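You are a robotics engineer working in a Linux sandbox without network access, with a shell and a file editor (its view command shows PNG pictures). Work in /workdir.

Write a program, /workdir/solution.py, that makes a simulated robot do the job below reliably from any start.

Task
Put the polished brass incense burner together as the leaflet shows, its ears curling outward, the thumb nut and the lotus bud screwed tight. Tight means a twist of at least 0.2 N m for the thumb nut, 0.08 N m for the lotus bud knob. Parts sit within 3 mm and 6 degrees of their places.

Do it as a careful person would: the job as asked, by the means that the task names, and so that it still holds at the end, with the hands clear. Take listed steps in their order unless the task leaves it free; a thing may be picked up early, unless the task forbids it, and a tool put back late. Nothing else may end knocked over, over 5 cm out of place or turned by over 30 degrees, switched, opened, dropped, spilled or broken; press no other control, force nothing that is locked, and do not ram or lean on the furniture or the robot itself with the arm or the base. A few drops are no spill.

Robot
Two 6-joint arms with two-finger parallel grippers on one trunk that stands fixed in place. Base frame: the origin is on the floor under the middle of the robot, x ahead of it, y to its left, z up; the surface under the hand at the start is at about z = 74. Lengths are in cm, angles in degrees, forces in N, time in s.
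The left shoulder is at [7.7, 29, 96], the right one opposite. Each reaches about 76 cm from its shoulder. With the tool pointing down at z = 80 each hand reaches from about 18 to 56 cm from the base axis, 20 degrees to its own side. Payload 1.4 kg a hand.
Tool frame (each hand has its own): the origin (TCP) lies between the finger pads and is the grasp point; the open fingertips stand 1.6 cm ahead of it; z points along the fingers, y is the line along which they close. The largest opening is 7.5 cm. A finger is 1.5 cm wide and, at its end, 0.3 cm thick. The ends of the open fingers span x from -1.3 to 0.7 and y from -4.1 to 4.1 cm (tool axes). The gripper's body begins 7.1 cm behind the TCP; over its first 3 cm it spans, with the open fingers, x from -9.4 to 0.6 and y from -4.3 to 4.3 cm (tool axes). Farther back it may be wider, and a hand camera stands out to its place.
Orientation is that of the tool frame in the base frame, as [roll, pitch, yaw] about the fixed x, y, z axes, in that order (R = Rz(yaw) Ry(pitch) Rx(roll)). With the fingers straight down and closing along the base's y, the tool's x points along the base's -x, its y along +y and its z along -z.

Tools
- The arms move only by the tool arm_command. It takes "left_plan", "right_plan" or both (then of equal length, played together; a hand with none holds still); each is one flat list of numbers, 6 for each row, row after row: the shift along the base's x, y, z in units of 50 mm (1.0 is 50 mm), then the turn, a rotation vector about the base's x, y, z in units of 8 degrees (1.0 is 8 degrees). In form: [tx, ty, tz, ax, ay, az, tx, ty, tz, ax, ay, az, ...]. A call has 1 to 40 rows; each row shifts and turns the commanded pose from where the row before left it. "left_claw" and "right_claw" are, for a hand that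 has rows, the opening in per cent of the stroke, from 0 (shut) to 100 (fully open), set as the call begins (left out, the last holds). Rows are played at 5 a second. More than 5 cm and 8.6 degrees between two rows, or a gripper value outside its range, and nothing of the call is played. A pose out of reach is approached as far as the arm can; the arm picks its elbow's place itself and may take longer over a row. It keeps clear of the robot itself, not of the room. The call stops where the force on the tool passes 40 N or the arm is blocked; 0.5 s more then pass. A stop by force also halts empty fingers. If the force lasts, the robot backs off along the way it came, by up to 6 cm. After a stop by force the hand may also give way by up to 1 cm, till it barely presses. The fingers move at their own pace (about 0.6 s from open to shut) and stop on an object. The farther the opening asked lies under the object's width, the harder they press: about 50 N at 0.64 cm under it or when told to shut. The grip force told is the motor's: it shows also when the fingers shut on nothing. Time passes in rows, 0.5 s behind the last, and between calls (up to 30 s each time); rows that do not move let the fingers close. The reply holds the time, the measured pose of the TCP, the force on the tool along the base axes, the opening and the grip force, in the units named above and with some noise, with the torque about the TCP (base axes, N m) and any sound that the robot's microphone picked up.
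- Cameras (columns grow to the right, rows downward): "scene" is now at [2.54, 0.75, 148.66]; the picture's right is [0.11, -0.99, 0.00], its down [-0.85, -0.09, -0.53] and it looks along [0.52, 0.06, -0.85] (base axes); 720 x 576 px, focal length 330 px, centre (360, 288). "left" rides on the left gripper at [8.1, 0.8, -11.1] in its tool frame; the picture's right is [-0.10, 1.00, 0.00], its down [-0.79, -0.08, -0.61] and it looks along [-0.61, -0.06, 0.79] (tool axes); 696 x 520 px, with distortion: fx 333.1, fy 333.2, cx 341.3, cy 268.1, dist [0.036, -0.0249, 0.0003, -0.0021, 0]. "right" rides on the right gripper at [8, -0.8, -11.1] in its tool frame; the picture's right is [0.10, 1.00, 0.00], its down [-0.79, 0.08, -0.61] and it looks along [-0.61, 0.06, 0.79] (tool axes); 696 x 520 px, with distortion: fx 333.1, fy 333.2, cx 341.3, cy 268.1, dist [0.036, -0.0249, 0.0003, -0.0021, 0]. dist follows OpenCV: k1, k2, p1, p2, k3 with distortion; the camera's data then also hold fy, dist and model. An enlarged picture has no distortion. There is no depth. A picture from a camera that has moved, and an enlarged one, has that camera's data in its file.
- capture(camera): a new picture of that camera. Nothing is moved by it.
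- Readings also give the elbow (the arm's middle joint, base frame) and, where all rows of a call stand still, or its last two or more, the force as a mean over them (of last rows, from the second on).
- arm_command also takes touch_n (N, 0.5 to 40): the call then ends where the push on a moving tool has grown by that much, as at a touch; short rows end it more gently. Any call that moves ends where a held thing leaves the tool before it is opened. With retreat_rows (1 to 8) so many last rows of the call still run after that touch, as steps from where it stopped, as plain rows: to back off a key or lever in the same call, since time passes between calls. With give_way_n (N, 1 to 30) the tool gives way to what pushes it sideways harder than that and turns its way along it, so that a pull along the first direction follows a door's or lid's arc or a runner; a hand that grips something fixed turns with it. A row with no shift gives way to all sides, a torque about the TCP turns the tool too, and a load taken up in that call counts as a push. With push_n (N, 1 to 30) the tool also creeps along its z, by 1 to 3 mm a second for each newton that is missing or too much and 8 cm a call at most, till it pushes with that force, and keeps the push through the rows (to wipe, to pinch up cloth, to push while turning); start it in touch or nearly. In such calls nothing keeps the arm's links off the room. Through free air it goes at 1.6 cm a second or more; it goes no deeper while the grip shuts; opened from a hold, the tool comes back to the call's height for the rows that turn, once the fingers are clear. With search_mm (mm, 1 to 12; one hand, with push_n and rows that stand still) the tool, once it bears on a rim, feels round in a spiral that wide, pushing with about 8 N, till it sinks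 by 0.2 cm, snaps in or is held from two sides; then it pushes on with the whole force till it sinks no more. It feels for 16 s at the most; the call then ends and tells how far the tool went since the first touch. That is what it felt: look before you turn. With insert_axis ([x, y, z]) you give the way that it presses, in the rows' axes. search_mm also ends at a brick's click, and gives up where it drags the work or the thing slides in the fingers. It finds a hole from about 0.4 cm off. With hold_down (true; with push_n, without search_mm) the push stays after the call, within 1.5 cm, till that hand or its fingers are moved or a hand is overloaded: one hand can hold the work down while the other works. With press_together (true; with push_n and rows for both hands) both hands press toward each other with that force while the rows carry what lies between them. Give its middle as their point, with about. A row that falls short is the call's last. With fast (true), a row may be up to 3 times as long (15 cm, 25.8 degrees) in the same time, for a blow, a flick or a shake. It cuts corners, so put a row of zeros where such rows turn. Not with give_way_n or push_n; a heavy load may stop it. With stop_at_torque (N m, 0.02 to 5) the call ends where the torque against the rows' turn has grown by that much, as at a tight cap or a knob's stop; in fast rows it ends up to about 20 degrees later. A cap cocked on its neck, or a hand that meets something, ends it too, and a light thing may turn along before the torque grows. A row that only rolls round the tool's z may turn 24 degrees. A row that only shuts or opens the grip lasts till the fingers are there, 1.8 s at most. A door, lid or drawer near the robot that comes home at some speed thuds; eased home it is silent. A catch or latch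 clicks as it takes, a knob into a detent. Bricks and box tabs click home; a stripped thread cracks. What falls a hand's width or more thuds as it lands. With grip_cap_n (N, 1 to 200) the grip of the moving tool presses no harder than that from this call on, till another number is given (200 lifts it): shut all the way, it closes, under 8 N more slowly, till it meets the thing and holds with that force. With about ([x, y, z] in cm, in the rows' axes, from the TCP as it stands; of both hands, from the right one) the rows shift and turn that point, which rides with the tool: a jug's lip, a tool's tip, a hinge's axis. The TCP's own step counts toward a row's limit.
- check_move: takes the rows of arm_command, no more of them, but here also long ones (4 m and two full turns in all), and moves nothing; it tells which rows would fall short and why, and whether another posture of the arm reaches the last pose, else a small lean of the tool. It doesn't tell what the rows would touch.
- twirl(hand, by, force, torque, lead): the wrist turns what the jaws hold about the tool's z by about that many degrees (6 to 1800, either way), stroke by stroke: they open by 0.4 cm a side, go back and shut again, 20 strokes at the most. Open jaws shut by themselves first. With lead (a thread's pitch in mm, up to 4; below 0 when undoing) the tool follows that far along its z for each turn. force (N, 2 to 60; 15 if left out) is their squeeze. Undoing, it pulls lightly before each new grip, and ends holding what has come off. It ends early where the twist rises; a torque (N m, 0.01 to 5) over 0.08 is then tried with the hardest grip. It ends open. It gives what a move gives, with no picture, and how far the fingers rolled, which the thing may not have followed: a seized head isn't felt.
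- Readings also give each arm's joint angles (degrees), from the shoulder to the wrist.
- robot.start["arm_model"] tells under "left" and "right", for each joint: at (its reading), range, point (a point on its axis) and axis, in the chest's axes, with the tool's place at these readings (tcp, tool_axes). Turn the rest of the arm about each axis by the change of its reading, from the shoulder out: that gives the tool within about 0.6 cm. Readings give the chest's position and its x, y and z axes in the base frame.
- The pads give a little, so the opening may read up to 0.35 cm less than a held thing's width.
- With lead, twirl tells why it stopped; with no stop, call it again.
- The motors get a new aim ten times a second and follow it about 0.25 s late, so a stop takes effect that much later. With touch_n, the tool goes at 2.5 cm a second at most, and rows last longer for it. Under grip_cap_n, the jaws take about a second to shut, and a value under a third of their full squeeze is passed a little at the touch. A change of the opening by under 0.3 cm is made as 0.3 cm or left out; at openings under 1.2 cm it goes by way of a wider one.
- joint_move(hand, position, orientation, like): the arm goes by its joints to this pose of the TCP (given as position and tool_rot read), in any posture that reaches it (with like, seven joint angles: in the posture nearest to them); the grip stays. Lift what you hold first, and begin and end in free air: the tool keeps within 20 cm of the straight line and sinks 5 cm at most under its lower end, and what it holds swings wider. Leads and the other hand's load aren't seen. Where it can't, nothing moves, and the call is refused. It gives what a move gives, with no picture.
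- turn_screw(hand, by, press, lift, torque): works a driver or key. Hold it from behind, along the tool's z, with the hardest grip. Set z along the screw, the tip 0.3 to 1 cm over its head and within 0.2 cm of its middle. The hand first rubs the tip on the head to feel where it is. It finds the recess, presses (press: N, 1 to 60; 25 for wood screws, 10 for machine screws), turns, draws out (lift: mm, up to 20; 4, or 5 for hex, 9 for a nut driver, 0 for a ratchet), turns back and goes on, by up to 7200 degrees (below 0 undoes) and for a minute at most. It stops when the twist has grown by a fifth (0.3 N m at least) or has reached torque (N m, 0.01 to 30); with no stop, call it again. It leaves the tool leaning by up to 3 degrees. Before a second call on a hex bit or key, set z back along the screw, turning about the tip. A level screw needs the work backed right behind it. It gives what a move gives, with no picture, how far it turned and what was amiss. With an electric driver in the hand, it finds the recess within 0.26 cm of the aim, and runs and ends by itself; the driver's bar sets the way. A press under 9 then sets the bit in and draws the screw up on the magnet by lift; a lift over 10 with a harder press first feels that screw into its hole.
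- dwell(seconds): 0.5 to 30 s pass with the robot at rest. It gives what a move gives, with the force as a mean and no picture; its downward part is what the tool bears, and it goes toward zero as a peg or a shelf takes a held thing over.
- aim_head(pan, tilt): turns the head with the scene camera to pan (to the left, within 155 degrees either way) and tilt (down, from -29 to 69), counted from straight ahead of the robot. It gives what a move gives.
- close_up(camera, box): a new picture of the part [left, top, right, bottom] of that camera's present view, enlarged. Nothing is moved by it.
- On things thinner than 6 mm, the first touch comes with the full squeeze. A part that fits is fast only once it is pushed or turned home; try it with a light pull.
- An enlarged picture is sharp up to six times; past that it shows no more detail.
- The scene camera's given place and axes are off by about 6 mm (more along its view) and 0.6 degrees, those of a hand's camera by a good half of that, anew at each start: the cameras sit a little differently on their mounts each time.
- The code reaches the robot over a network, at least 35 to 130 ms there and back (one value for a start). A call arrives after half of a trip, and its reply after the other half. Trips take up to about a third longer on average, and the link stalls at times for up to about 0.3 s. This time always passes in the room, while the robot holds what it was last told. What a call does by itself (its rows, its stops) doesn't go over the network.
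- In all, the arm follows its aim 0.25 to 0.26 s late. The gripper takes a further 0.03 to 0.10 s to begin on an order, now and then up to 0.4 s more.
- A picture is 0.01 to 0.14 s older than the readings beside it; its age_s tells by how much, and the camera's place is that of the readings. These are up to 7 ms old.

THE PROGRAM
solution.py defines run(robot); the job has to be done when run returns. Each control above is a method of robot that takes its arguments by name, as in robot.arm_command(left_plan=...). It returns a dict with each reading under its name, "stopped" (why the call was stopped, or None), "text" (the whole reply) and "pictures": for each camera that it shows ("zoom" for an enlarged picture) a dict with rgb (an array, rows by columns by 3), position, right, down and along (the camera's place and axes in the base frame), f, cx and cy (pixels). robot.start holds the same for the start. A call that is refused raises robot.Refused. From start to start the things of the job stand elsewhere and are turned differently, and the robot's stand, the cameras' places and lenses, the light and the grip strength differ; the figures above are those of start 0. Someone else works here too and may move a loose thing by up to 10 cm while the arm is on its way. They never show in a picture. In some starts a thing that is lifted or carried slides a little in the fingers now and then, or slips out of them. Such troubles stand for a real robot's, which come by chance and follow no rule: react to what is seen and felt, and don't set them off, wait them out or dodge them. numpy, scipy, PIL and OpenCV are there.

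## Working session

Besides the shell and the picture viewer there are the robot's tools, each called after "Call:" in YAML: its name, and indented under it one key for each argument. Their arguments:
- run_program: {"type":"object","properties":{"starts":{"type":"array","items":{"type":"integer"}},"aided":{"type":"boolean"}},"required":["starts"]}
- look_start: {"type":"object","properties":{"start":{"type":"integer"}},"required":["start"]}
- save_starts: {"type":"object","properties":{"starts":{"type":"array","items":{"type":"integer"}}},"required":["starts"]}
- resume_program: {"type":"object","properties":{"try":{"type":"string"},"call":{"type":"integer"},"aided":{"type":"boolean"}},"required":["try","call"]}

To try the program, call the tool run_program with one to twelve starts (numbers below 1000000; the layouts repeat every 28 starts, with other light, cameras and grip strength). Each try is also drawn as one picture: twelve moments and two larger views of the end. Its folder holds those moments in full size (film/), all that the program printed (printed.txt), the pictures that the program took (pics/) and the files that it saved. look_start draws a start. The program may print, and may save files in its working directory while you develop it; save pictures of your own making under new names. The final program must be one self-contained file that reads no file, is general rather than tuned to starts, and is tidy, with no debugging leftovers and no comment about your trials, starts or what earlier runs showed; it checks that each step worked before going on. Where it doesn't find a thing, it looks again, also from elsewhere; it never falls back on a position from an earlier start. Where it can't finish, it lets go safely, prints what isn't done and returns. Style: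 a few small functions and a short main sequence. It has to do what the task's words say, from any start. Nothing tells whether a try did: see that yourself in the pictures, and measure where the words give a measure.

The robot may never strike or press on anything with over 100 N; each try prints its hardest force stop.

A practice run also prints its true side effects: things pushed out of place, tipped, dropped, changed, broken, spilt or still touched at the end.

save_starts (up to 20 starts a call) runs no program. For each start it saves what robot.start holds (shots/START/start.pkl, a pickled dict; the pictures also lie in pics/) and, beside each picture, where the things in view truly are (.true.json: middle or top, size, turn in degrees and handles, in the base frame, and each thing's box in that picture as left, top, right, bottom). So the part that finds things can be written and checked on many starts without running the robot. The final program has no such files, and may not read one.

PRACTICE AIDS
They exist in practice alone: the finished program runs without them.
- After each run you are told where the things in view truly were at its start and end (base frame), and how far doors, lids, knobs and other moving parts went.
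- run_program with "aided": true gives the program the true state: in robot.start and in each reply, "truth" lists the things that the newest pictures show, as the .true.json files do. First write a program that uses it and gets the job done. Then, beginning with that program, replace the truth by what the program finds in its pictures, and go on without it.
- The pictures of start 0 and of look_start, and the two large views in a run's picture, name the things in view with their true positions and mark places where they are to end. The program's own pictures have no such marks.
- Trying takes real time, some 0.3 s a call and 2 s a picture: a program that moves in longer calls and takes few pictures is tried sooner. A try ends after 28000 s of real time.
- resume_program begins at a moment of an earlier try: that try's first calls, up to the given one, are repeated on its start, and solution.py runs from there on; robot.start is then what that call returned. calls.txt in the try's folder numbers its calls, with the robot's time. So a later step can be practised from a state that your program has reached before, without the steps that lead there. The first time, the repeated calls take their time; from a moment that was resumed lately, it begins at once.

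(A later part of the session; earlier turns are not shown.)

```bash
cd /workdir; cat src/g_run.py; cat tools/yawtrace.py; python3 tools/yawtrace.py 051_start75 051_start79 | head -60; cat tools/lg.sh; cat tools/summ.sh
```

```text
def persist(job, step, part, attempts=12):
    """Does a step, with a fresh look and a new try each time that it fails. Tells whether it worked."""
    job.radius = 3.5
    for attempt in range(attempts):
        try:
            if job.troubled:
                job.recover(part, thorough=attempt % 3 == 2)
            step(part)
            job.troubled = False
            return True
        except Trouble as trouble:
            job.troubled = True
            print(f"Trying again: {trouble}.")
            dbg('TROUBLE', trouble)  # dbg
    return False


def build(job, *parts):
    return all(persist(job, job.add, part) for part in parts)


def clear_hands(job):
    for hand in job.hands:
        for step in (job.let_go, job.park):
            try:
                step(hand)
            except Trouble as trouble:
                print(f"While drawing back, {trouble}.")


def run(robot):
    job = Job(robot)
    job.survey()
    for hand in job.hands:
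        hand.calibrate()
    checkpoint(job, 'survey')  # dbg
    plinth, stem, bowl, nut, *ears, lid, bud = job.parts
    if build(job, plinth, stem, bowl):
        persist(job, job.stand_up, bud, attempts=3)
        build(job, nut, *ears, lid, bud)
    clear_hands(job)
    undone = [part.name for part in job.parts if part not in job.built]
    print("Not in place: " + ", ".join(undone) + "." if undone else "The incense burner is put together.")
import pickle,glob,sys,numpy as np,os
for R in sys.argv[1:]:
    out=[]
    for f in sorted(glob.glob(f'runs/{R}/d*_observe*.pkl')):
        d=pickle.load(open(f,'rb')); b=dict(d['bodies'][::-1])
        if 'bowl' in b and 'plinth' in b:
            y=lambda T:np.degrees(np.arctan2(T[1,0],T[0,0]))
            out.append(f"{d['call']}{os.path.basename(f)[13:16]}:{(y(b['bowl'])-y(b['plinth'])+90)%180-90:.1f}")
    print(R,' '.join(out[:40]))
051_start75 95bow:9.0 100bow:-0.1 109bow:-0.3 114bow:-0.1 147thu:-0.7 150thu:-5.0 153thu:-4.2 156thu:-5.1 159thu:-5.3 165thu:-5.0 215thu:-5.2 267thu:-5.2 283fir:-4.1 287fir:-3.9 297fir:-3.9 303fir:-3.8 308fir:-4.0 324sec:-3.8 327sec:-4.0 334sec:-4.1 339sec:-4.2 353lid:-4.5 356lid:-4.7 361lid:-4.6 366lid:-4.9 380lot:-5.0 383lot:-5.3 386lot:-4.8 389lot:-5.4 392lot:-5.3 398lot:-5.0 448lot:-5.2 500lot:-5.3
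051_start79 85bow:3.4 88bow:-0.7 96bow:0.7 101bow:0.7 115thu:-0.1 118thu:-3.2 121thu:-4.3 124thu:-4.7 127thu:-4.8 135thu:-4.8 140thu:-4.6 190thu:-4.9 242thu:-4.9 258fir:-3.9 261fir:-3.8 268fir:-3.7 273fir:-3.8 291sec:-3.1 294sec:-3.7 303sec:-3.6 308sec:-3.7 323lid:-3.4 326lid:-3.2 332lid:-3.0 337lid:-3.8 351lot:-4.7 354lot:-4.7 357lot:-5.4 360lot:-5.2 363lot:-5.0 367lot:-4.8 417lot:-4.9 469lot:-4.6
# lg.sh RUN FROMCALL TOCALL [WIDTH] : a filtered piece of a log, 60 lines at most
grep -v -E "^ +\. |REPLY None \[\('stops so far', [0-9]+\)\]" /workdir/runs/$1/log.txt | awk -v a=$2 -v b=$3 '{n=substr($1,2)+0} n>=a && n<=b' | sed -E 's/ [0-9]+s\]/]/; s/ +/ /g; s/; the commanded pose.*//' | cut -c1-${4:-170} | head -60
# summ.sh RUN : short digest of each start's log
for d in /workdir/runs/$1_start*; do echo "== $d $(tail -1 $d/printed.txt)"; grep -E 'CHECKPOINT|TROUBLE' $d/log.txt | sed -E 's/^\[([0-9]+) [0-9]+s\] CHECKPOINT ([a-z_]+).*/\2@\1/; s/^\[([0-9]+) [0-9]+s\] TROUBLE (.{0,60}).*/<<\1 \2>>/' | tr '\n' ' '; echo; done
```

```bash
cd /workdir; cat src/c_parts.py
```

```text
# The parts. Each one's frame has its origin in the middle of its foot and z upward, as it sits in the burner.

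TABLE = 74.0
PAD = 0.7  # how far ahead of the TCP the fingers hold
LIGHT = 4  # N, the push that lets a thread take


def mouth(x, y, z, at=0.0):
    return box(x, y, z, z + 0.005, at)[1:]


def stud(r, z0, z1):
    return lathe([(0, z0), (r, z0), (r, z1 - 0.1), (r - 0.08, z1), (0, z1)], 16)


def turned(profile):
    return lathe([(0, profile[0][1]), *profile, (0, profile[-1][1])])


def spun(T, angles):
    """T turned about its own z by each of the angles."""
    return [T @ pose(rotation=turn(Z, angle)) for angle in angles]


def grasps(pads, leans):
    """Tool poses that close along the y of one of the pads' frames, leaning from its z by each of the angles."""
    return [T @ pose(rotation=turn(Y, angle) @ DOWN) @ pose(-PAD * Z) for T in pads for angle in leans]


def within(degrees, of=0):
    return range(of - degrees, of + degrees + 1, 5)


def resting(mesh, rotation, yaws):
    """Poses in which the shape, turned so, rests on z = 0 with its middle over the origin."""
    points = mesh.faces.reshape(-1, 3) @ rotation.T
    T = pose(-np.r_[(rotation @ mesh.middle)[:2], points[:, 2].min()], rotation)
    return [pose(rotation=turn(Z, yaw)) @ T for yaw in yaws]


class Part(Body):
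    """weight: N. width: across the grip. holds: grasps for its seat, offers: those that hold it out to the other hand, and
    carries: others; each is the tool's pose, or a pair of that as the fingers close and as they then hold. symmetry: the turns
    about its z that leave it alike. rests: the ways it stands or lies, as (shape, rotation, yaws), and props: other ways it
    may be found. lays: the rotations it can be set down in. seat: its pose on its base, and entry: how far above that it
    meets the base. twist (N m) and press (N): what screws it tight. proud: how far it stands up between the fingers."""

    def __init__(self, name, shape, weight, width, holds, symmetry, rests, lays, base=None, seat=None, entry=0, twist=0, press=0,
                 offers=(), carries=(), props=(), proud=0):
        super().__init__(shape)
        self.name, self.shape, self.weight, self.width, self.proud = name, shape, weight, width, proud
        self.takes, self.grasps = np.stack([np.broadcast_to(hold, (2, 4, 4)) for hold in (*holds, *offers, *carries)], axis=1)
        self.uses = np.repeat([SEAT, OFFER, CARRY], [len(holds), len(offers), len(carries)])
        self.thinnest = min(width, np.ptp(shape.cloud[:, 1]))
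        self.symmetry, self.rests, self.props, self.lays = symmetry, rests, props, lays
        self.base, self.seat, self.entry, self.twist, self.press = base, seat, entry, twist, press
        self.flat, self.small = self.thinnest < width / 2, shape.size < 5
        self.reversible = any(rest[1] is OVER for rest in rests)


SEAT, OFFER, CARRY = range(3)
ROUND, HALF, BOTH, ANY = range(0, 360, 15), range(0, 180, 15), (0, 180), (0,)
UP, LYING, SLUMPED, OVER = (turn(Y, angle) for angle in (0, 90, 98.5, 180))
FINGER = np.array([[(x1, y1, z), (x0, y1, z), (x0, y0, z), (x1, y0, z)] for z, x0, x1, y0, y1 in (
    (-5.7, -9.0, 0.52, 0.37, 2.6), (-3.27, -4.82, 0.55, 0.2, 1.6), (-1.57, -3.12, 0.62, 0.06, 0.78),
    (-0.07, -1.91, 0.56, 0, 0.5), (1.45, -0.58, 0.54, 0, 0.27))])
HOLDER = apply(pose(rotation=turn(Y, -3)), box(2.54, 2.32, 0, 1.8))


def fingers(gap):
    finger = FINGER + gap / 2 * Y
    return [capped(finger), capped(finger[:, ::-1] * [1, -1, 1])]


def make_plinth():
    """Held by its post."""
    shape = Mesh(box(13.95, 9.87, 0, 1.3), box(11.48, 7.61, 1.3, 2.02), box(1.18, 0.62, 2.02, 8.05), stud(0.29, 8.05, 10.04))
    holds = grasps(spun(pose(5.5 * Z), range(0, 360, 90)), within(55))
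    return Part("plinth", shape, 14, 0.9, holds, ANY, [(shape, UP, HALF)], [], proud=3)


def make_stem(plinth):
    """Held by its upper flange."""
    shape = Mesh(turned([(2.69, 0), (2.69, 0.4), (1.48, 0.97), (1.32, 1.5), (1.735, 1.5), (1.735, 2.67), (1.3, 2.67), (1.56, 3.23),
                         (2.09, 3.69), (2.1, 4)]), mouth(1.27, 0.77, 4))
    rests = [(shape, UP, HALF), (shape, SLUMPED, ROUND), (shape, OVER, ANY)]
    return Part("stem", shape, 3.6, 4.2, grasps(spun(pose(3.75 * Z), range(0, 360, 30)), within(135)), BOTH, rests, [UP, SLUMPED],
                plinth, pose(2.07 * Z), 7.97)


def make_bowl(plinth):
    """Held by its rim. Far away, the fingers may meet the rim askew, and the bowl rights itself in them."""
    profile = [(2.2, 0), (3.58, 0.5), (4.59, 1.08), (5.21, 1.75), (5.73, 2.35), (5.9, 2.95), (5.86, 3.55), (5.57, 4.15), (4.96, 4.73),
               (4.64, 5.12), (4.75, 6.6), (4.37, 6.6), (4.45, 5.18), (5.2, 4.1), (5.45, 3.1), (5, 2), (3.9, 1.2), (1.33, 0.9),
               (1.33, 2.48)]
    lugs = [stack for side in (-1, 1) for stack in (box(1.8, 1.17, 2.57, 4.75, 6.5 * side), mouth(1.08, 0.62, 4.75, 6.7 * side))]
    shape = Mesh(turned(profile), mouth(1.2, 0.72, 2.48), lugs=lugs)
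    rim = [[T for around in spun(pose(), HALF) for T in spun(around @ pose([0, 4.5, 6.3], turn(X, -skew)), BOTH)]
           for skew in (0, 18, 33)]
    holds = [pair for askew in rim for pair in zip(grasps(askew, within(50)), grasps(rim[0], within(50)))]
    return Part("bowl", shape, 9, 0.5, holds, BOTH, [(shape, UP, HALF)], [UP], plinth, pose(6.05 * Z), 4.0,
                props=[(shape, turn(turn(Z, way) @ X, 18), HALF) for way in range(0, 360, 60)])


def make_nut(bowl):
    """Held by its knurled head."""
    shape = Mesh(turned([(0.78, 0), (0.78, 1.46), (1.36, 1.46), (1.345, 2.86), (0.8, 2.94)]))
    holds = grasps(spun(pose(2.5 * Z), BOTH), within(120)) + grasps(spun(pose(1.8 * Z), BOTH), within(55, 180))
    rests = [(shape, UP, ANY), (shape, LYING, ROUND), (shape, OVER, ANY)]
    return Part("thumb nut", shape, 1, 2.8, holds, ROUND, rests, [turn(Y, 10), LYING, turn(Y, 112)],
                bowl, pose(2.45 * Z), 1.45, 0.26, LIGHT)


def pinches(x, z, run):
    """The ways in which the fingertips pinch a flat thing, from all round its run at that place. Each is the tool's pose as
    the fingers close, and once the thing has righted itself in them."""
    def tool(roll, way, lean):
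        tips = pose([x, 0, z], turn(Y, run) @ turn(Z, roll) @ turn(X, 90) @ turn(Z, way)) @ pose(-0.28 * Z, turn(Y, lean) @ DOWN)
        return tips @ pose([0.55 * np.clip(lean / 26, -1, 1), 0, -1.45])

    return [(tool(roll, way, lean), tool(90 * round(roll / 90), way, lean))
            for roll, way, lean in product(range(0, 360, 30), (90, 270), range(-39, 27, 13))]


def make_ear(name, bowl):
    """Held at its curl, by the back and the underside, which are parallel. Where it lies, one hand pinches its tang and
    holds it out to the other. The other pinches only take it to where it lies handier."""
    back = [(-0.41, 0), (-0.47, 1.94), (-0.7, 2.09), (-0.71, 3.55), (-0.05, 5.47), (0.32, 5.98), (1.51, 6.99), (1.95, 7.07),
            (2.72, 6.89), (3.06, 6.61), (3.22, 5.89)]
    under = [(0.38, 0), (0.38, 1.95), (0.72, 2.1), (0.8, 3.39), (1.21, 4.59), (1.5, 4.99), (2.05, 5.4), (2.29, 5.4),
             (2.67, 5.21), (2.95, 5.34), (3.18, 5.58)]
    plate = capped([[(a, 0.275, b), (c, 0.275, d), (c, -0.275, d), (a, -0.275, b)] for (a, b), (c, d) in zip(under, back)])
    shape, flat, on_edge = Mesh(plate), [turn(X, 90), turn(X, -90)], [turn(Y, -110), turn(Y, 63)]
    curl, tang = pose([2.2, 0, 6.15], turn(Y, 49)), pinches(-0.03, 1.1, 0)
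    rests = [(Mesh(plate, HOLDER), turn(Y, 3), ROUND), *[(shape, rotation, ROUND) for rotation in flat + on_edge]]
    props = [(shape, turn(Y, rise) @ turn(X, roll) @ on_edge[0], ROUND)
             for rise in (0, -15, 15, -30, -45, 30, -60) for roll in range(0, 360, 20)]
    return Part(name, shape, 0.5, 2.1, grasps(spun(curl, (90, 270)), within(45)), ANY, rests,
                flat + [turn(X, 25) @ rotation for rotation in on_edge], bowl, pose([6.72, 0, 2.97]), 1.8, props=props,
                offers=[(take, grasp) for take, grasp in tang if grasp[:3, 2] @ curl[:3, 2] > -0.2],
                carries=tang + pinches(0.25, 4.1, 18) + pinches(2.1, 6.1, 49) + pinches(1.96, 6.3, 76))


def make_lid(bowl):
    """Held by its boss."""
    shape = Mesh(turned([(4.26, 0), (4.26, 0.7), (4.87, 0.7), (4.88, 0.96), (4.36, 1.11), (4.19, 1.7), (4.03, 2.1), (3.78, 2.4),
                         (3.22, 2.7), (2.38, 3.0), (1.62, 3.3), (1.3, 3.44), (1.27, 4.78)]), stud(0.25, 4.78, 5.67))
    return Part("lid", shape, 3.3, 2.6, grasps([pose(4.45 * Z)], within(45)), ROUND, [(shape, UP, ANY)], [UP],
                bowl, pose(5.9 * Z), 0.7)


def make_bud(lid):
    """Held by its belly, and pressed hard while it is tightened, or the lid would turn along."""
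    shape = Mesh(turned([(1.09, 0), (1.09, 0.3), (0.73, 0.68), (1.18, 1.22), (1.32, 1.5), (1.35, 2), (1.33, 2.41), (1.17, 2.69),
                         (0.91, 3.1), (0.63, 3.48), (0.02, 4.01)]))
    rests = [(shape, UP, ANY), (shape, LYING, ROUND)]
    return Part("lotus bud", shape, 1.1, 2.7, grasps(spun(pose(2.05 * Z), BOTH), within(135)), ROUND, rests, [turn(Y, 15), LYING],
                lid, pose(4.78 * Z), 0.9, 0.12, 14, props=[(shape, turn(Y, 122), ROUND)])


def burner():
    """The parts, in the order of the leaflet."""
    plinth = make_plinth()
    bowl = make_bowl(plinth)
    lid = make_lid(bowl)
    ears = make_ear("first ear", bowl), make_ear("second ear", bowl)
    return [plinth, make_stem(plinth), bowl, make_nut(bowl), *ears, lid, make_bud(lid)]
```

```bash
cd /workdir; sh tools/lg.sh 051_start75 92 166 190; ls runs/051_start75 | head -80 | tr '\n' ' '
```

```text
[95] observe [0.84 0.85] [0.86 0.89] jump [ 0.42 0.34 -0.83 1.26 -0.49 8.73] slid [-0.24 -0.29 -0.22 2.43 -0.59 -1.02]
[100] observe [0.79 0.81] [0.79 0.84] jump [ 0.03 0. 0.06 0.17 -0.03 -0.19] slid [ 0.01 0. -0. -0.09 0.02 -0.11]
[100] miss [-0.13 -0.05 -0.19] [0.07 0.23 0.08]
[103] sink 3.07 [-0.04 -0.12 3.36 -0.33 -0.04 0.07] 0.45
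[104] sink 2.16 [ 0.05 -0.02 2.31 -0.01 -0.06 0.14] 0.45
[105] sink 1.11 [ 0.04 -0.09 1.21 -0.35 -0.13 -0.09] 0.45
[106] sink 0.01 [ 0. -0.16 0.14 -0.26 -0.16 0.01] 0.45
[107] sink -0.4 [-0.01 -0.18 -0.02 -0.39 -0.21 0.05] 0.45
[109] observe [0.79 0.74] [0.72 0.82] jump [ 0.1 0.18 0.03 0.11 -0.03 0.07] slid [-0.01 -0.02 -0.02 0.49 -0.02 0.28]
[109] seated [ 0.07 0.02 0.03 -0.17 0.06 -0.34] 
[114] observe [0.82 0.76] [0.75 0.84] jump [-0.07 -0.31 -0.01 0.08 0.16 -0.04] slid 
[114] confirm [ 0.09 -0.03 -0.02 1. 0.01 -0.06] 
[114] CHECKPOINT bowl call 114
[114] plan lotus bud 0.43 left 1 use 0 [-49 68 39 39 23 29] [-16 34 121 35 35 -75] [26. 10. 74.] [-0.1 -0.2 1. ]
[118] look lotus bud 0.81 jump [ 0.18 0.24 -0.05 -0. 0. 0. ] part [ 42.92 -20.57 75.71] [-0.04 1. 0.03] -0.018 
[118] plan lotus bud 0.39 left 1 use 0 [-49 65 48 29 26 28] [-18 30 122 34 31 -79] [26. 10. 74.] [-0.1 -0.2 1. ]
[120] look lotus bud 0.77 jump [-0.11 0.51 0.31 -0. -0. 0. ] part [ 42.82 -20.58 75.86] [-0.11 0.99 0.11] -0.019 
[122] grip lotus bud 2.62 57.6 [-0.03 -0.01 -0.17 0.02 -0.18 0.12]
[123] lift 2.62 [-0.08 -0.42 0.58 -0.35 0.09 -0.06]
[125] sink 2.36 [-0.02 0.04 2.42 -0.11 -0.18 0.15] 2.56
[126] sink 1.22 [-0.06 0.05 1.3 -0.02 -0.03 0.05] 2.56
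[127] sink 0.1 [-0.02 -0.02 0.24 -0.2 -0.13 0.25] 2.56
[128] sink -0.96 [-0.05 -0.25 -0.46 -0.9 0.45 0.34] 2.56
[129] sink -1.66 [-0.13 -0.56 -0.49 -2.51 1.06 0.67] 2.56
[133] look lotus bud 0.88 jump [-0.4 -0.95 0.13 0. -0. -0. ] part [25.92 9.52 76.01] [0.01 0. 1. ] -0.007 
[133] plan thumb nut 0.65 right 0 use 0 [ 15 56 54 73 0 -13] [ 54 15 102 66 0 -89] [28. -8. 82.] [0. 0. 1.]
[137] look thumb nut 0.86 jump [-0.28 -0.53 -0.2 0. -0. -0. ] part [ 48.24 -20.62 75.89] [-0.02 -0.04 1. ] 0.036 
[137] plan thumb nut 0.65 right 0 use 0 [ 15 57 52 74 0 -13] [ 55 15 101 67 0 -89] [28. -8. 82.] [0. 0. 1.]
[139] look thumb nut 0.87 jump [ 0.08 -0.02 0.06 -0. -0. 0. ] part [ 48.24 -20.62 75.89] [-0.02 -0.04 1. ] 0.021 
[141] grip thumb nut 2.62 57.7 [-0.04 -0.06 0.07 0.21 0.15 0.22]
[142] lift 2.62 [-0.08 -0.26 0.11 0.17 -0.09 -0.18]
[147] observe [0.88 0.78] [0.82 0.84] jump [-0.48 0.03 0.34 -2.46 -0.63 0.46] slid [-0.01 0.03 0.16 -1.02 -2.04 0.7 ]
[150] observe [0.87 0.74] [0.75 0.82] jump [-0.07 -0.16 -0.14 0.09 -0.05 1.85] slid [ 0. -0.03 0.03 0.66 0.61 1.62]
[153] observe [0.82 0.71] [0.8 0.76] jump [ 0.09 0.11 -0. -0.2 -0.44 -0.54] slid [-0.03 -0. -0.02 0.32 -0.91 -0.32]
[156] observe [0.83 0.77] [0.8 0.81] jump [-0.12 0.01 0.17 0.05 0.66 0.31] slid [ 0.04 0.04 -0.02 -1.02 0.52 -0.21]
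[159] observe [0.86 0.72] [0.78 0.79] jump [-0.02 0.01 0.08 0.1 -0.06 0.06] slid [-0.05 -0.03 0.05 0.85 -0.49 -0.1 ]
[159] miss [ 0.06 -0.08 -0.05] [-0.96 -0.07 -0.28]
[161] sink 1.03 [ 0.13 0.07 1.46 0.46 -0.55 -0.03] 2.59
[162] rub [-0.15 0.04 1.13 0.21 0.56 0.05]
[163] sink 0.53 [-0.12 0.1 0.56 0.08 0.17 0.15] 2.59
[165] observe [0.85 0.7 ] [0.82 0.77] jump [ 0.09 -0.09 0.04 0.2 0.14 -0.06] slid [ 0.08 -0. -0.06 -0.04 0.76 -0.17]
[165] seated [ 0.02 -0.01 0.66 -0.17 -0.31 0.25] 
calls.txt ck_bowl.pkl ck_first_ear.pkl ck_lid.pkl ck_lotus_bud.pkl ck_plinth.pkl ck_second_ear.pkl ck_stem.pkl ck_survey.pkl ck_thumb_nut.pkl d001_survey.jpg d001_survey.pkl d002_look_plinth.jpg d002_look_plinth.pkl d003_look_plinth.jpg d003_look_plinth.pkl d004_survey.jpg d004_survey.pkl d005_look_stem.jpg d005_look_stem.pkl d006_look_stem.jpg d006_look_stem.pkl d007_observe_stem.jpg d007_observe_stem.pkl d008_observe_stem.jpg d008_observe_stem.pkl d009_observe_stem.jpg d009_observe_stem.pkl d010_observe_stem.jpg d010_observe_stem.pkl d011_look_bowl.jpg d011_look_bowl.pkl d012_look_bowl.jpg d012_look_bowl.pkl d013_survey.jpg d013_survey.pkl d014_look_bowl.jpg d014_look_bowl.pkl d015_look_bowl.jpg d015_look_bowl.pkl d016_observe_bowl.jpg d016_observe_bowl.pkl d017_observe_bowl.jpg d017_observe_bowl.pkl d018_observe_bowl.jpg d018_observe_bowl.pkl d019_observe_bowl.jpg d019_observe_bowl.pkl d020_look_lotus_bud.jpg d020_look_lotus_bud.pkl d021_look_lotus_bud.jpg d021_look_lotus_bud.pkl d022_look_lotus_bud.jpg d022_look_lotus_bud.pkl d023_look_thumb_nut.jpg d023_look_thumb_nut.pkl d024_look_thumb_nut.jpg d024_look_thumb_nut.pkl d025_observe_thumb_nut.jpg d025_observe_thumb_nut.pkl d026_observe_thumb_nut.jpg d026_observe_thumb_nut.pkl d027_observe_thumb_nut.jpg d027_observe_thumb_nut.pkl d028_observe_thumb_nut.jpg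 d028_observe_thumb_nut.pkl d029_observe_thumb_nut.jpg d029_observe_thumb_nut.pkl d030_observe_thumb_nut.jpg d030_observe_thumb_nut.pkl d031_observe_thumb_nut.jpg d031_observe_thumb_nut.pkl d032_observe_thumb_nut.jpg d032_observe_thumb_nut.pkl d033_look_first_ear.jpg d033_look_first_ear.pkl d034_look_first_ear.jpg d034_look_first_ear.pkl d035_observe_first_ear.jpg d035_observe_first_ear.pkl 
```

```bash
cd /workdir; python3 tools/yawtrace.py 051_start72 051_start73 051_start74 051_start76 051_start77 051_start78 051_start80 051_start81 051_start82 051_start83 | cut -c1-330
```

```text
051_start72 87bow:0.0 91bow:-0.4 100bow:-0.0 105bow:-0.1 136thu:-0.6 139thu:-2.1 142thu:-1.7 145thu:-2.2 148thu:-2.4 154thu:-2.2 204thu:-2.1 251thu:-2.0 254thu:-1.8 257thu:-2.0 260thu:-2.1 284thu:-2.0 300fir:-0.9 303fir:-0.8 310fir:-0.9 315fir:-1.0 331sec:-0.6 334sec:-0.5 344sec:-0.8 349sec:-0.6 363lid:0.4 366lid:-0.6 373lid:-1.
051_start73 80bow:-0.7 83bow:0.1 91bow:-0.3 96bow:-1.0 113thu:-1.6 116thu:-1.9 119thu:-1.8 122thu:-2.0 125thu:-2.1 131thu:-2.1 181thu:-1.8 233thu:-1.7 249fir:-0.5 252fir:-0.5 259fir:-0.5 264fir:-0.6 280sec:-0.6 283sec:-0.7 292sec:-0.5 297sec:-0.4 311lid:-1.4 314lid:-1.2 320lid:-1.1 325lid:-1.5 339lot:-1.6 342lot:-1.6 345lot:-1.5
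051_start74 94bow:0.3 98bow:0.2 106bow:-0.3 111bow:-0.6 125thu:-1.1 128thu:-1.4 131thu:-0.9 134thu:-1.7 137thu:-1.7 143thu:-1.9 193thu:-1.6 245thu:-1.7 261fir:-0.7 264fir:-0.4 273fir:-0.3 278fir:-0.1 294sec:0.4 299sec:0.0 307sec:-0.1 312sec:-0.2 327lid:-0.5 330lid:-0.3 335lid:-0.2 340lid:-0.3 354lot:-1.3 357lot:-1.1 360lot:-1.0 
051_start76 91bow:0.2 95bow:-0.1 103bow:0.3 108bow:-0.2 140thu:-0.6 143thu:-1.9 146thu:-1.7 149thu:-2.1 152thu:-2.2 157thu:-2.0 207thu:-2.4 259thu:-2.3 275fir:-1.3 278fir:-1.0 288fir:-1.0 293fir:-0.9 310sec:-0.9 313sec:-1.2 320sec:-1.4 325sec:-1.4 339lid:-1.0 342lid:-0.8 347lid:-1.2 352lid:-1.8 366lot:-2.4 369lot:-1.9 372lot:-1.
051_start77 105bow:-3.3 109bow:0.2 117bow:0.5 122bow:0.3 136thu:-0.6 139thu:-1.4 142thu:-1.2 145thu:-1.2 148thu:-1.5 153thu:-1.0 203thu:-1.3 255thu:-1.3 271fir:-0.4 275fir:-0.3 283fir:-0.2 288fir:-0.3 304sec:-0.3 307sec:-0.3 316sec:-0.4 321sec:-0.4 335lid:-0.0 339lid:-0.5 344lid:-0.4 349lid:-0.7 447lot:-1.5 450lot:-0.9 453lot:-1
051_start78 108bow:-0.5 111bow:0.1 120bow:-0.2 125bow:-0.3 159thu:-0.4 162thu:-1.2 165thu:-1.0 168thu:-1.2 171thu:-1.1 176thu:-1.0 226thu:-1.3 278thu:-1.2 294fir:-0.3 297fir:-0.3 304fir:-0.2 309fir:-0.1 325sec:0.2 328sec:0.2 335sec:0.1 340sec:0.4 356lid:-0.1 359lid:-0.2 364lid:0.3 369lid:-1.0 383lot:-1.3 386lot:-1.4 389lot:-0.9 
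051_start80 81bow:-7.1 84bow:0.1 92bow:0.1 97bow:0.3 111thu:-0.6 114thu:-2.1 117thu:-2.9 120thu:-3.4 123thu:-3.4 129thu:-3.5 179thu:-3.5 231thu:-3.4 250fir:-2.3 253fir:-2.3 261fir:-2.4 266fir:-2.5 285sec:-2.0 288sec:-2.0 296sec:-1.9 301sec:-2.0 315lid:-2.2 318lid:-2.8 324lid:-2.4 329lid:-2.5 377lot:-3.4 380lot:-3.6 383lot:-3.0 3
051_start81 82bow:4.1 86bow:0.3 94bow:-0.7 99bow:0.2 164thu:-0.6 167thu:-1.3 170thu:-0.8 173thu:-1.6 177thu:-1.9 185thu:-2.0 235thu:-1.9 287thu:-1.8 334fir:-0.5 337fir:-0.5 344fir:-0.5 349fir:-0.8 365sec:-0.8 368sec:-0.4 376sec:-0.2 381sec:-0.2 395lid:-1.1 398lid:-1.3 403lid:-0.7 408lid:-1.3 422lot:-1.6 425lot:-1.3 428lot:-1.2 4
051_start82 89bow:2.4 94bow:-1.5 141bow:-0.2 145bow:0.0 154bow:0.0 159bow:-0.1 241thu:0.0 244thu:-1.9 247thu:-0.9 250thu:-1.7 253thu:-1.5 258thu:-1.5 308thu:-1.7 360thu:-1.6 378fir:-0.3 381fir:-0.1 388fir:0.0 393fir:-0.0 409sec:-0.3 412sec:-0.5 415sec:-0.4 424sec:-0.3 429sec:-0.1 443lid:-1.4 446lid:-1.2 451lid:-0.8 456lid:-0.9 4
051_start83 83bow:-0.6 86bow:-0.3 94bow:0.2 99bow:0.5 147thu:-0.2 150thu:-1.2 153thu:-0.9 156thu:-1.4 159thu:-1.7 164thu:-1.6 214thu:-1.3 266thu:-1.3 282fir:-0.0 286fir:0.0 295fir:-0.2 300fir:-0.2 316sec:0.2 319sec:-0.2 327sec:-0.1 332sec:-0.0 346lid:-0.4 349lid:0.0 355lid:-0.3 360lid:-0.3 378lot:-1.3 381lot:2.6 384lot:1.3 387lo
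```

```bash
cd /workdir; python3 tools/mont.py v/m.jpg 1 1.0 runs/051_start75/d019_observe_bowl.jpg runs/051_start75/d025_observe_thumb_nut.jpg runs/051_start75/d026_observe_thumb_nut.jpg; python3 -c "
from PIL import Image; print(Image.open('v/m.jpg').size)"; cat src/d_b_sight.py
```

```text
(1392, 1551)


# Seeing from the hands

LEEWAY = doubt(1, 1, 3, 3)  # of a hand view's pose


def shifted(view, bodies, others, starts, radius):
    """The view's poses, each shifted to where the bodies' edges match best, the likeliest first."""
    view.T, tries = starts[len(starts) // 2], []
    edges = outline(view, bodies, others)
    for view.T in starts:
        score, shift = best_shift(view, bodies[0], edges, radius)
        tries.append((score, pose(-shift) @ view.T))
    return [T for _, T in sorted(tries, key=lambda t: -t[0])]


def register(view, bodies, others, radius, side=None, load=None):
    """Finds a hand view's true pose from bodies whose places are known, and from its hand's load as a side view shows it."""
    start, others, steps = view.T, [view.fingers, *others], np.linspace(-1, 1, 7) * radius
    carried = [Body(load.mesh, load.T)] if load else []

    def guesses():
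        turns = [about(bodies[0].middle(), turn(Z, 2.5 * a) @ turn(start[:3, 0], 1.2 * b)) for a in steps for b in steps[::3]]
        starts = [T @ pose(0.65 * d * start[:3, 2]) @ start for T in turns for d in steps]
        yield from shifted(view, bodies, [load] * len(carried) + others, starts, radius)[:4]
        if load:
            ray = unit(carried[0].middle() - side.T[:3, 3])
            _, shift = best_shift(side, carried[0], outline(side, carried, bodies), radius)
            yield from shifted(view, bodies, [load, *others], [pose(shift + 0.6 * d * ray) @ start for d in steps], 0.1 * radius)[:2]

    best_fit(*(([view, side], [load, *bodies]) if load else ([view], bodies)), view, guesses(), LEEWAY, others, (20, 12, 6, 3))


def see_loose(view, part, others, radius):
    """Finds a hand view's true pose from a part on the table, and how that part lies: it may be the other way up, or propped."""
    camera, start, middle = view.T, part.T, part.middle()

    def guesses():
        turns = Rot.from_rotvec(np.radians(list(product(range(-40, 41, 16), range(-40, 41, 16), (-14, 0, 14))))).as_matrix()
        yield from likeliest(view, part, [about(middle, R) @ start for R in turns], [view.fingers], radius)[:8]

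    def fitted(T):
        view.T, part.T = camera, T
        register(view, [part], others, radius)
        if part.symmetry is BOTH and settable(part, part.T):
            part.T = likeliest(view, part, spun(part.T, within(85)), [view.fingers], 0.1)[0]
        loose = {view: doubt(1, 1, 2, 2), part: doubt(0.2, 0.2, 5 if part.base else 0.2, 5)}
        return fit([view], [part], loose, [view.fingers, *others], (10, 6, 4, 2.5)), view.T, part.T

    tries = [fitted(start)]
    if part.reversible:
        flipped = fitted(start @ about(part.shape.middle, OVER))
        tries += [flipped] if flipped[0].share > 0.68 else []
    if max(t[0].share for t in tries) < 0.72 and part.mesh is part.shape and part.base:
        view.T, part.T = camera, start
        best_fit([view], [part], part, guesses(), doubt(1, 1, 10, 10), [view.fingers, *others], (20, 12, 6, 3))
        tipped = fitted(pose(middle - part.middle()) @ part.T)
        tries += [tipped] if is_brass(view, brass(view), part) else []
    match, view.T, part.T = max(tries, key=lambda t: t[0].support)
    if part.small:  # it tells where the camera is, but not how it is turned
        back = about(part.middle(), camera[:3, :3] @ view.T[:3, :3].T)
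        view.T, part.T = back @ view.T, back @ part.T
    return match


def see_held(view, part):
    """Finds how the part lies in the fingers, which it may have slid or swung in."""
    pads, start = view.fingers.T @ pose(PAD * Z), part.T

    def guesses():
        swings = [pads @ pose(rotation=turn(Y, angle)) @ inv(pads) @ start for angle in range(-24, 25, 8)]
        yield from likeliest(view, part, [raised(T, -drop) for T in swings for drop in (0, 0.7, 1.4)], [view.fingers], 1)[:3]

    best_fit([view], [part], part, guesses(), doubt(0.3, 0.3, 4, 4), [view.fingers], (14, 8, 4))
    return Rider(view, part.mesh, part.T)


def see_lugs(views, body, others):
    """Turns a round body about its axis to where its lugs match best."""
    lugs, rest = Body(Mesh(*body.mesh.lugs), body.T), Body(Mesh(body.mesh.stacks[0]), body.T)
    best_fit(views, [lugs], lugs, spun(body.T, range(-30, 31, 3)), doubt(0.01, 0.01, 0.01, 1), [rest, *others], (4,))
    body.T = lugs.T


def locate(own, side, part, burner, held, radius):
    """Finds the true poses of a part at the burner and of the views of both hands. The burner's first body stays where it is."""
    register(side, burner, [own.fingers, part], max(radius, 2.5))
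    if held:
        load = see_held(own, part)
        register(own, burner, [], radius, side, load)
        part.T = load.T
    else:
        register(own, [*burner, part], [], radius)
    loose = {own: LEEWAY, side: LEEWAY, part: doubt(0.3, 0.3, 3, 3), **{body: doubt(0.1, 0.1, 0.5, 2) for body in burner[1:]}}
    bodies, grippers = [part, *burner], [own.fingers, side.fingers]
    fit([own, side], bodies, loose, grippers, (14, 8, 4))
    for body in bodies:
        if body.mesh.lugs:
            see_lugs([own, side], body, [other for other in bodies + grippers if other is not body])
    return fit([own, side], bodies, loose, grippers, (4, 2.5))
```

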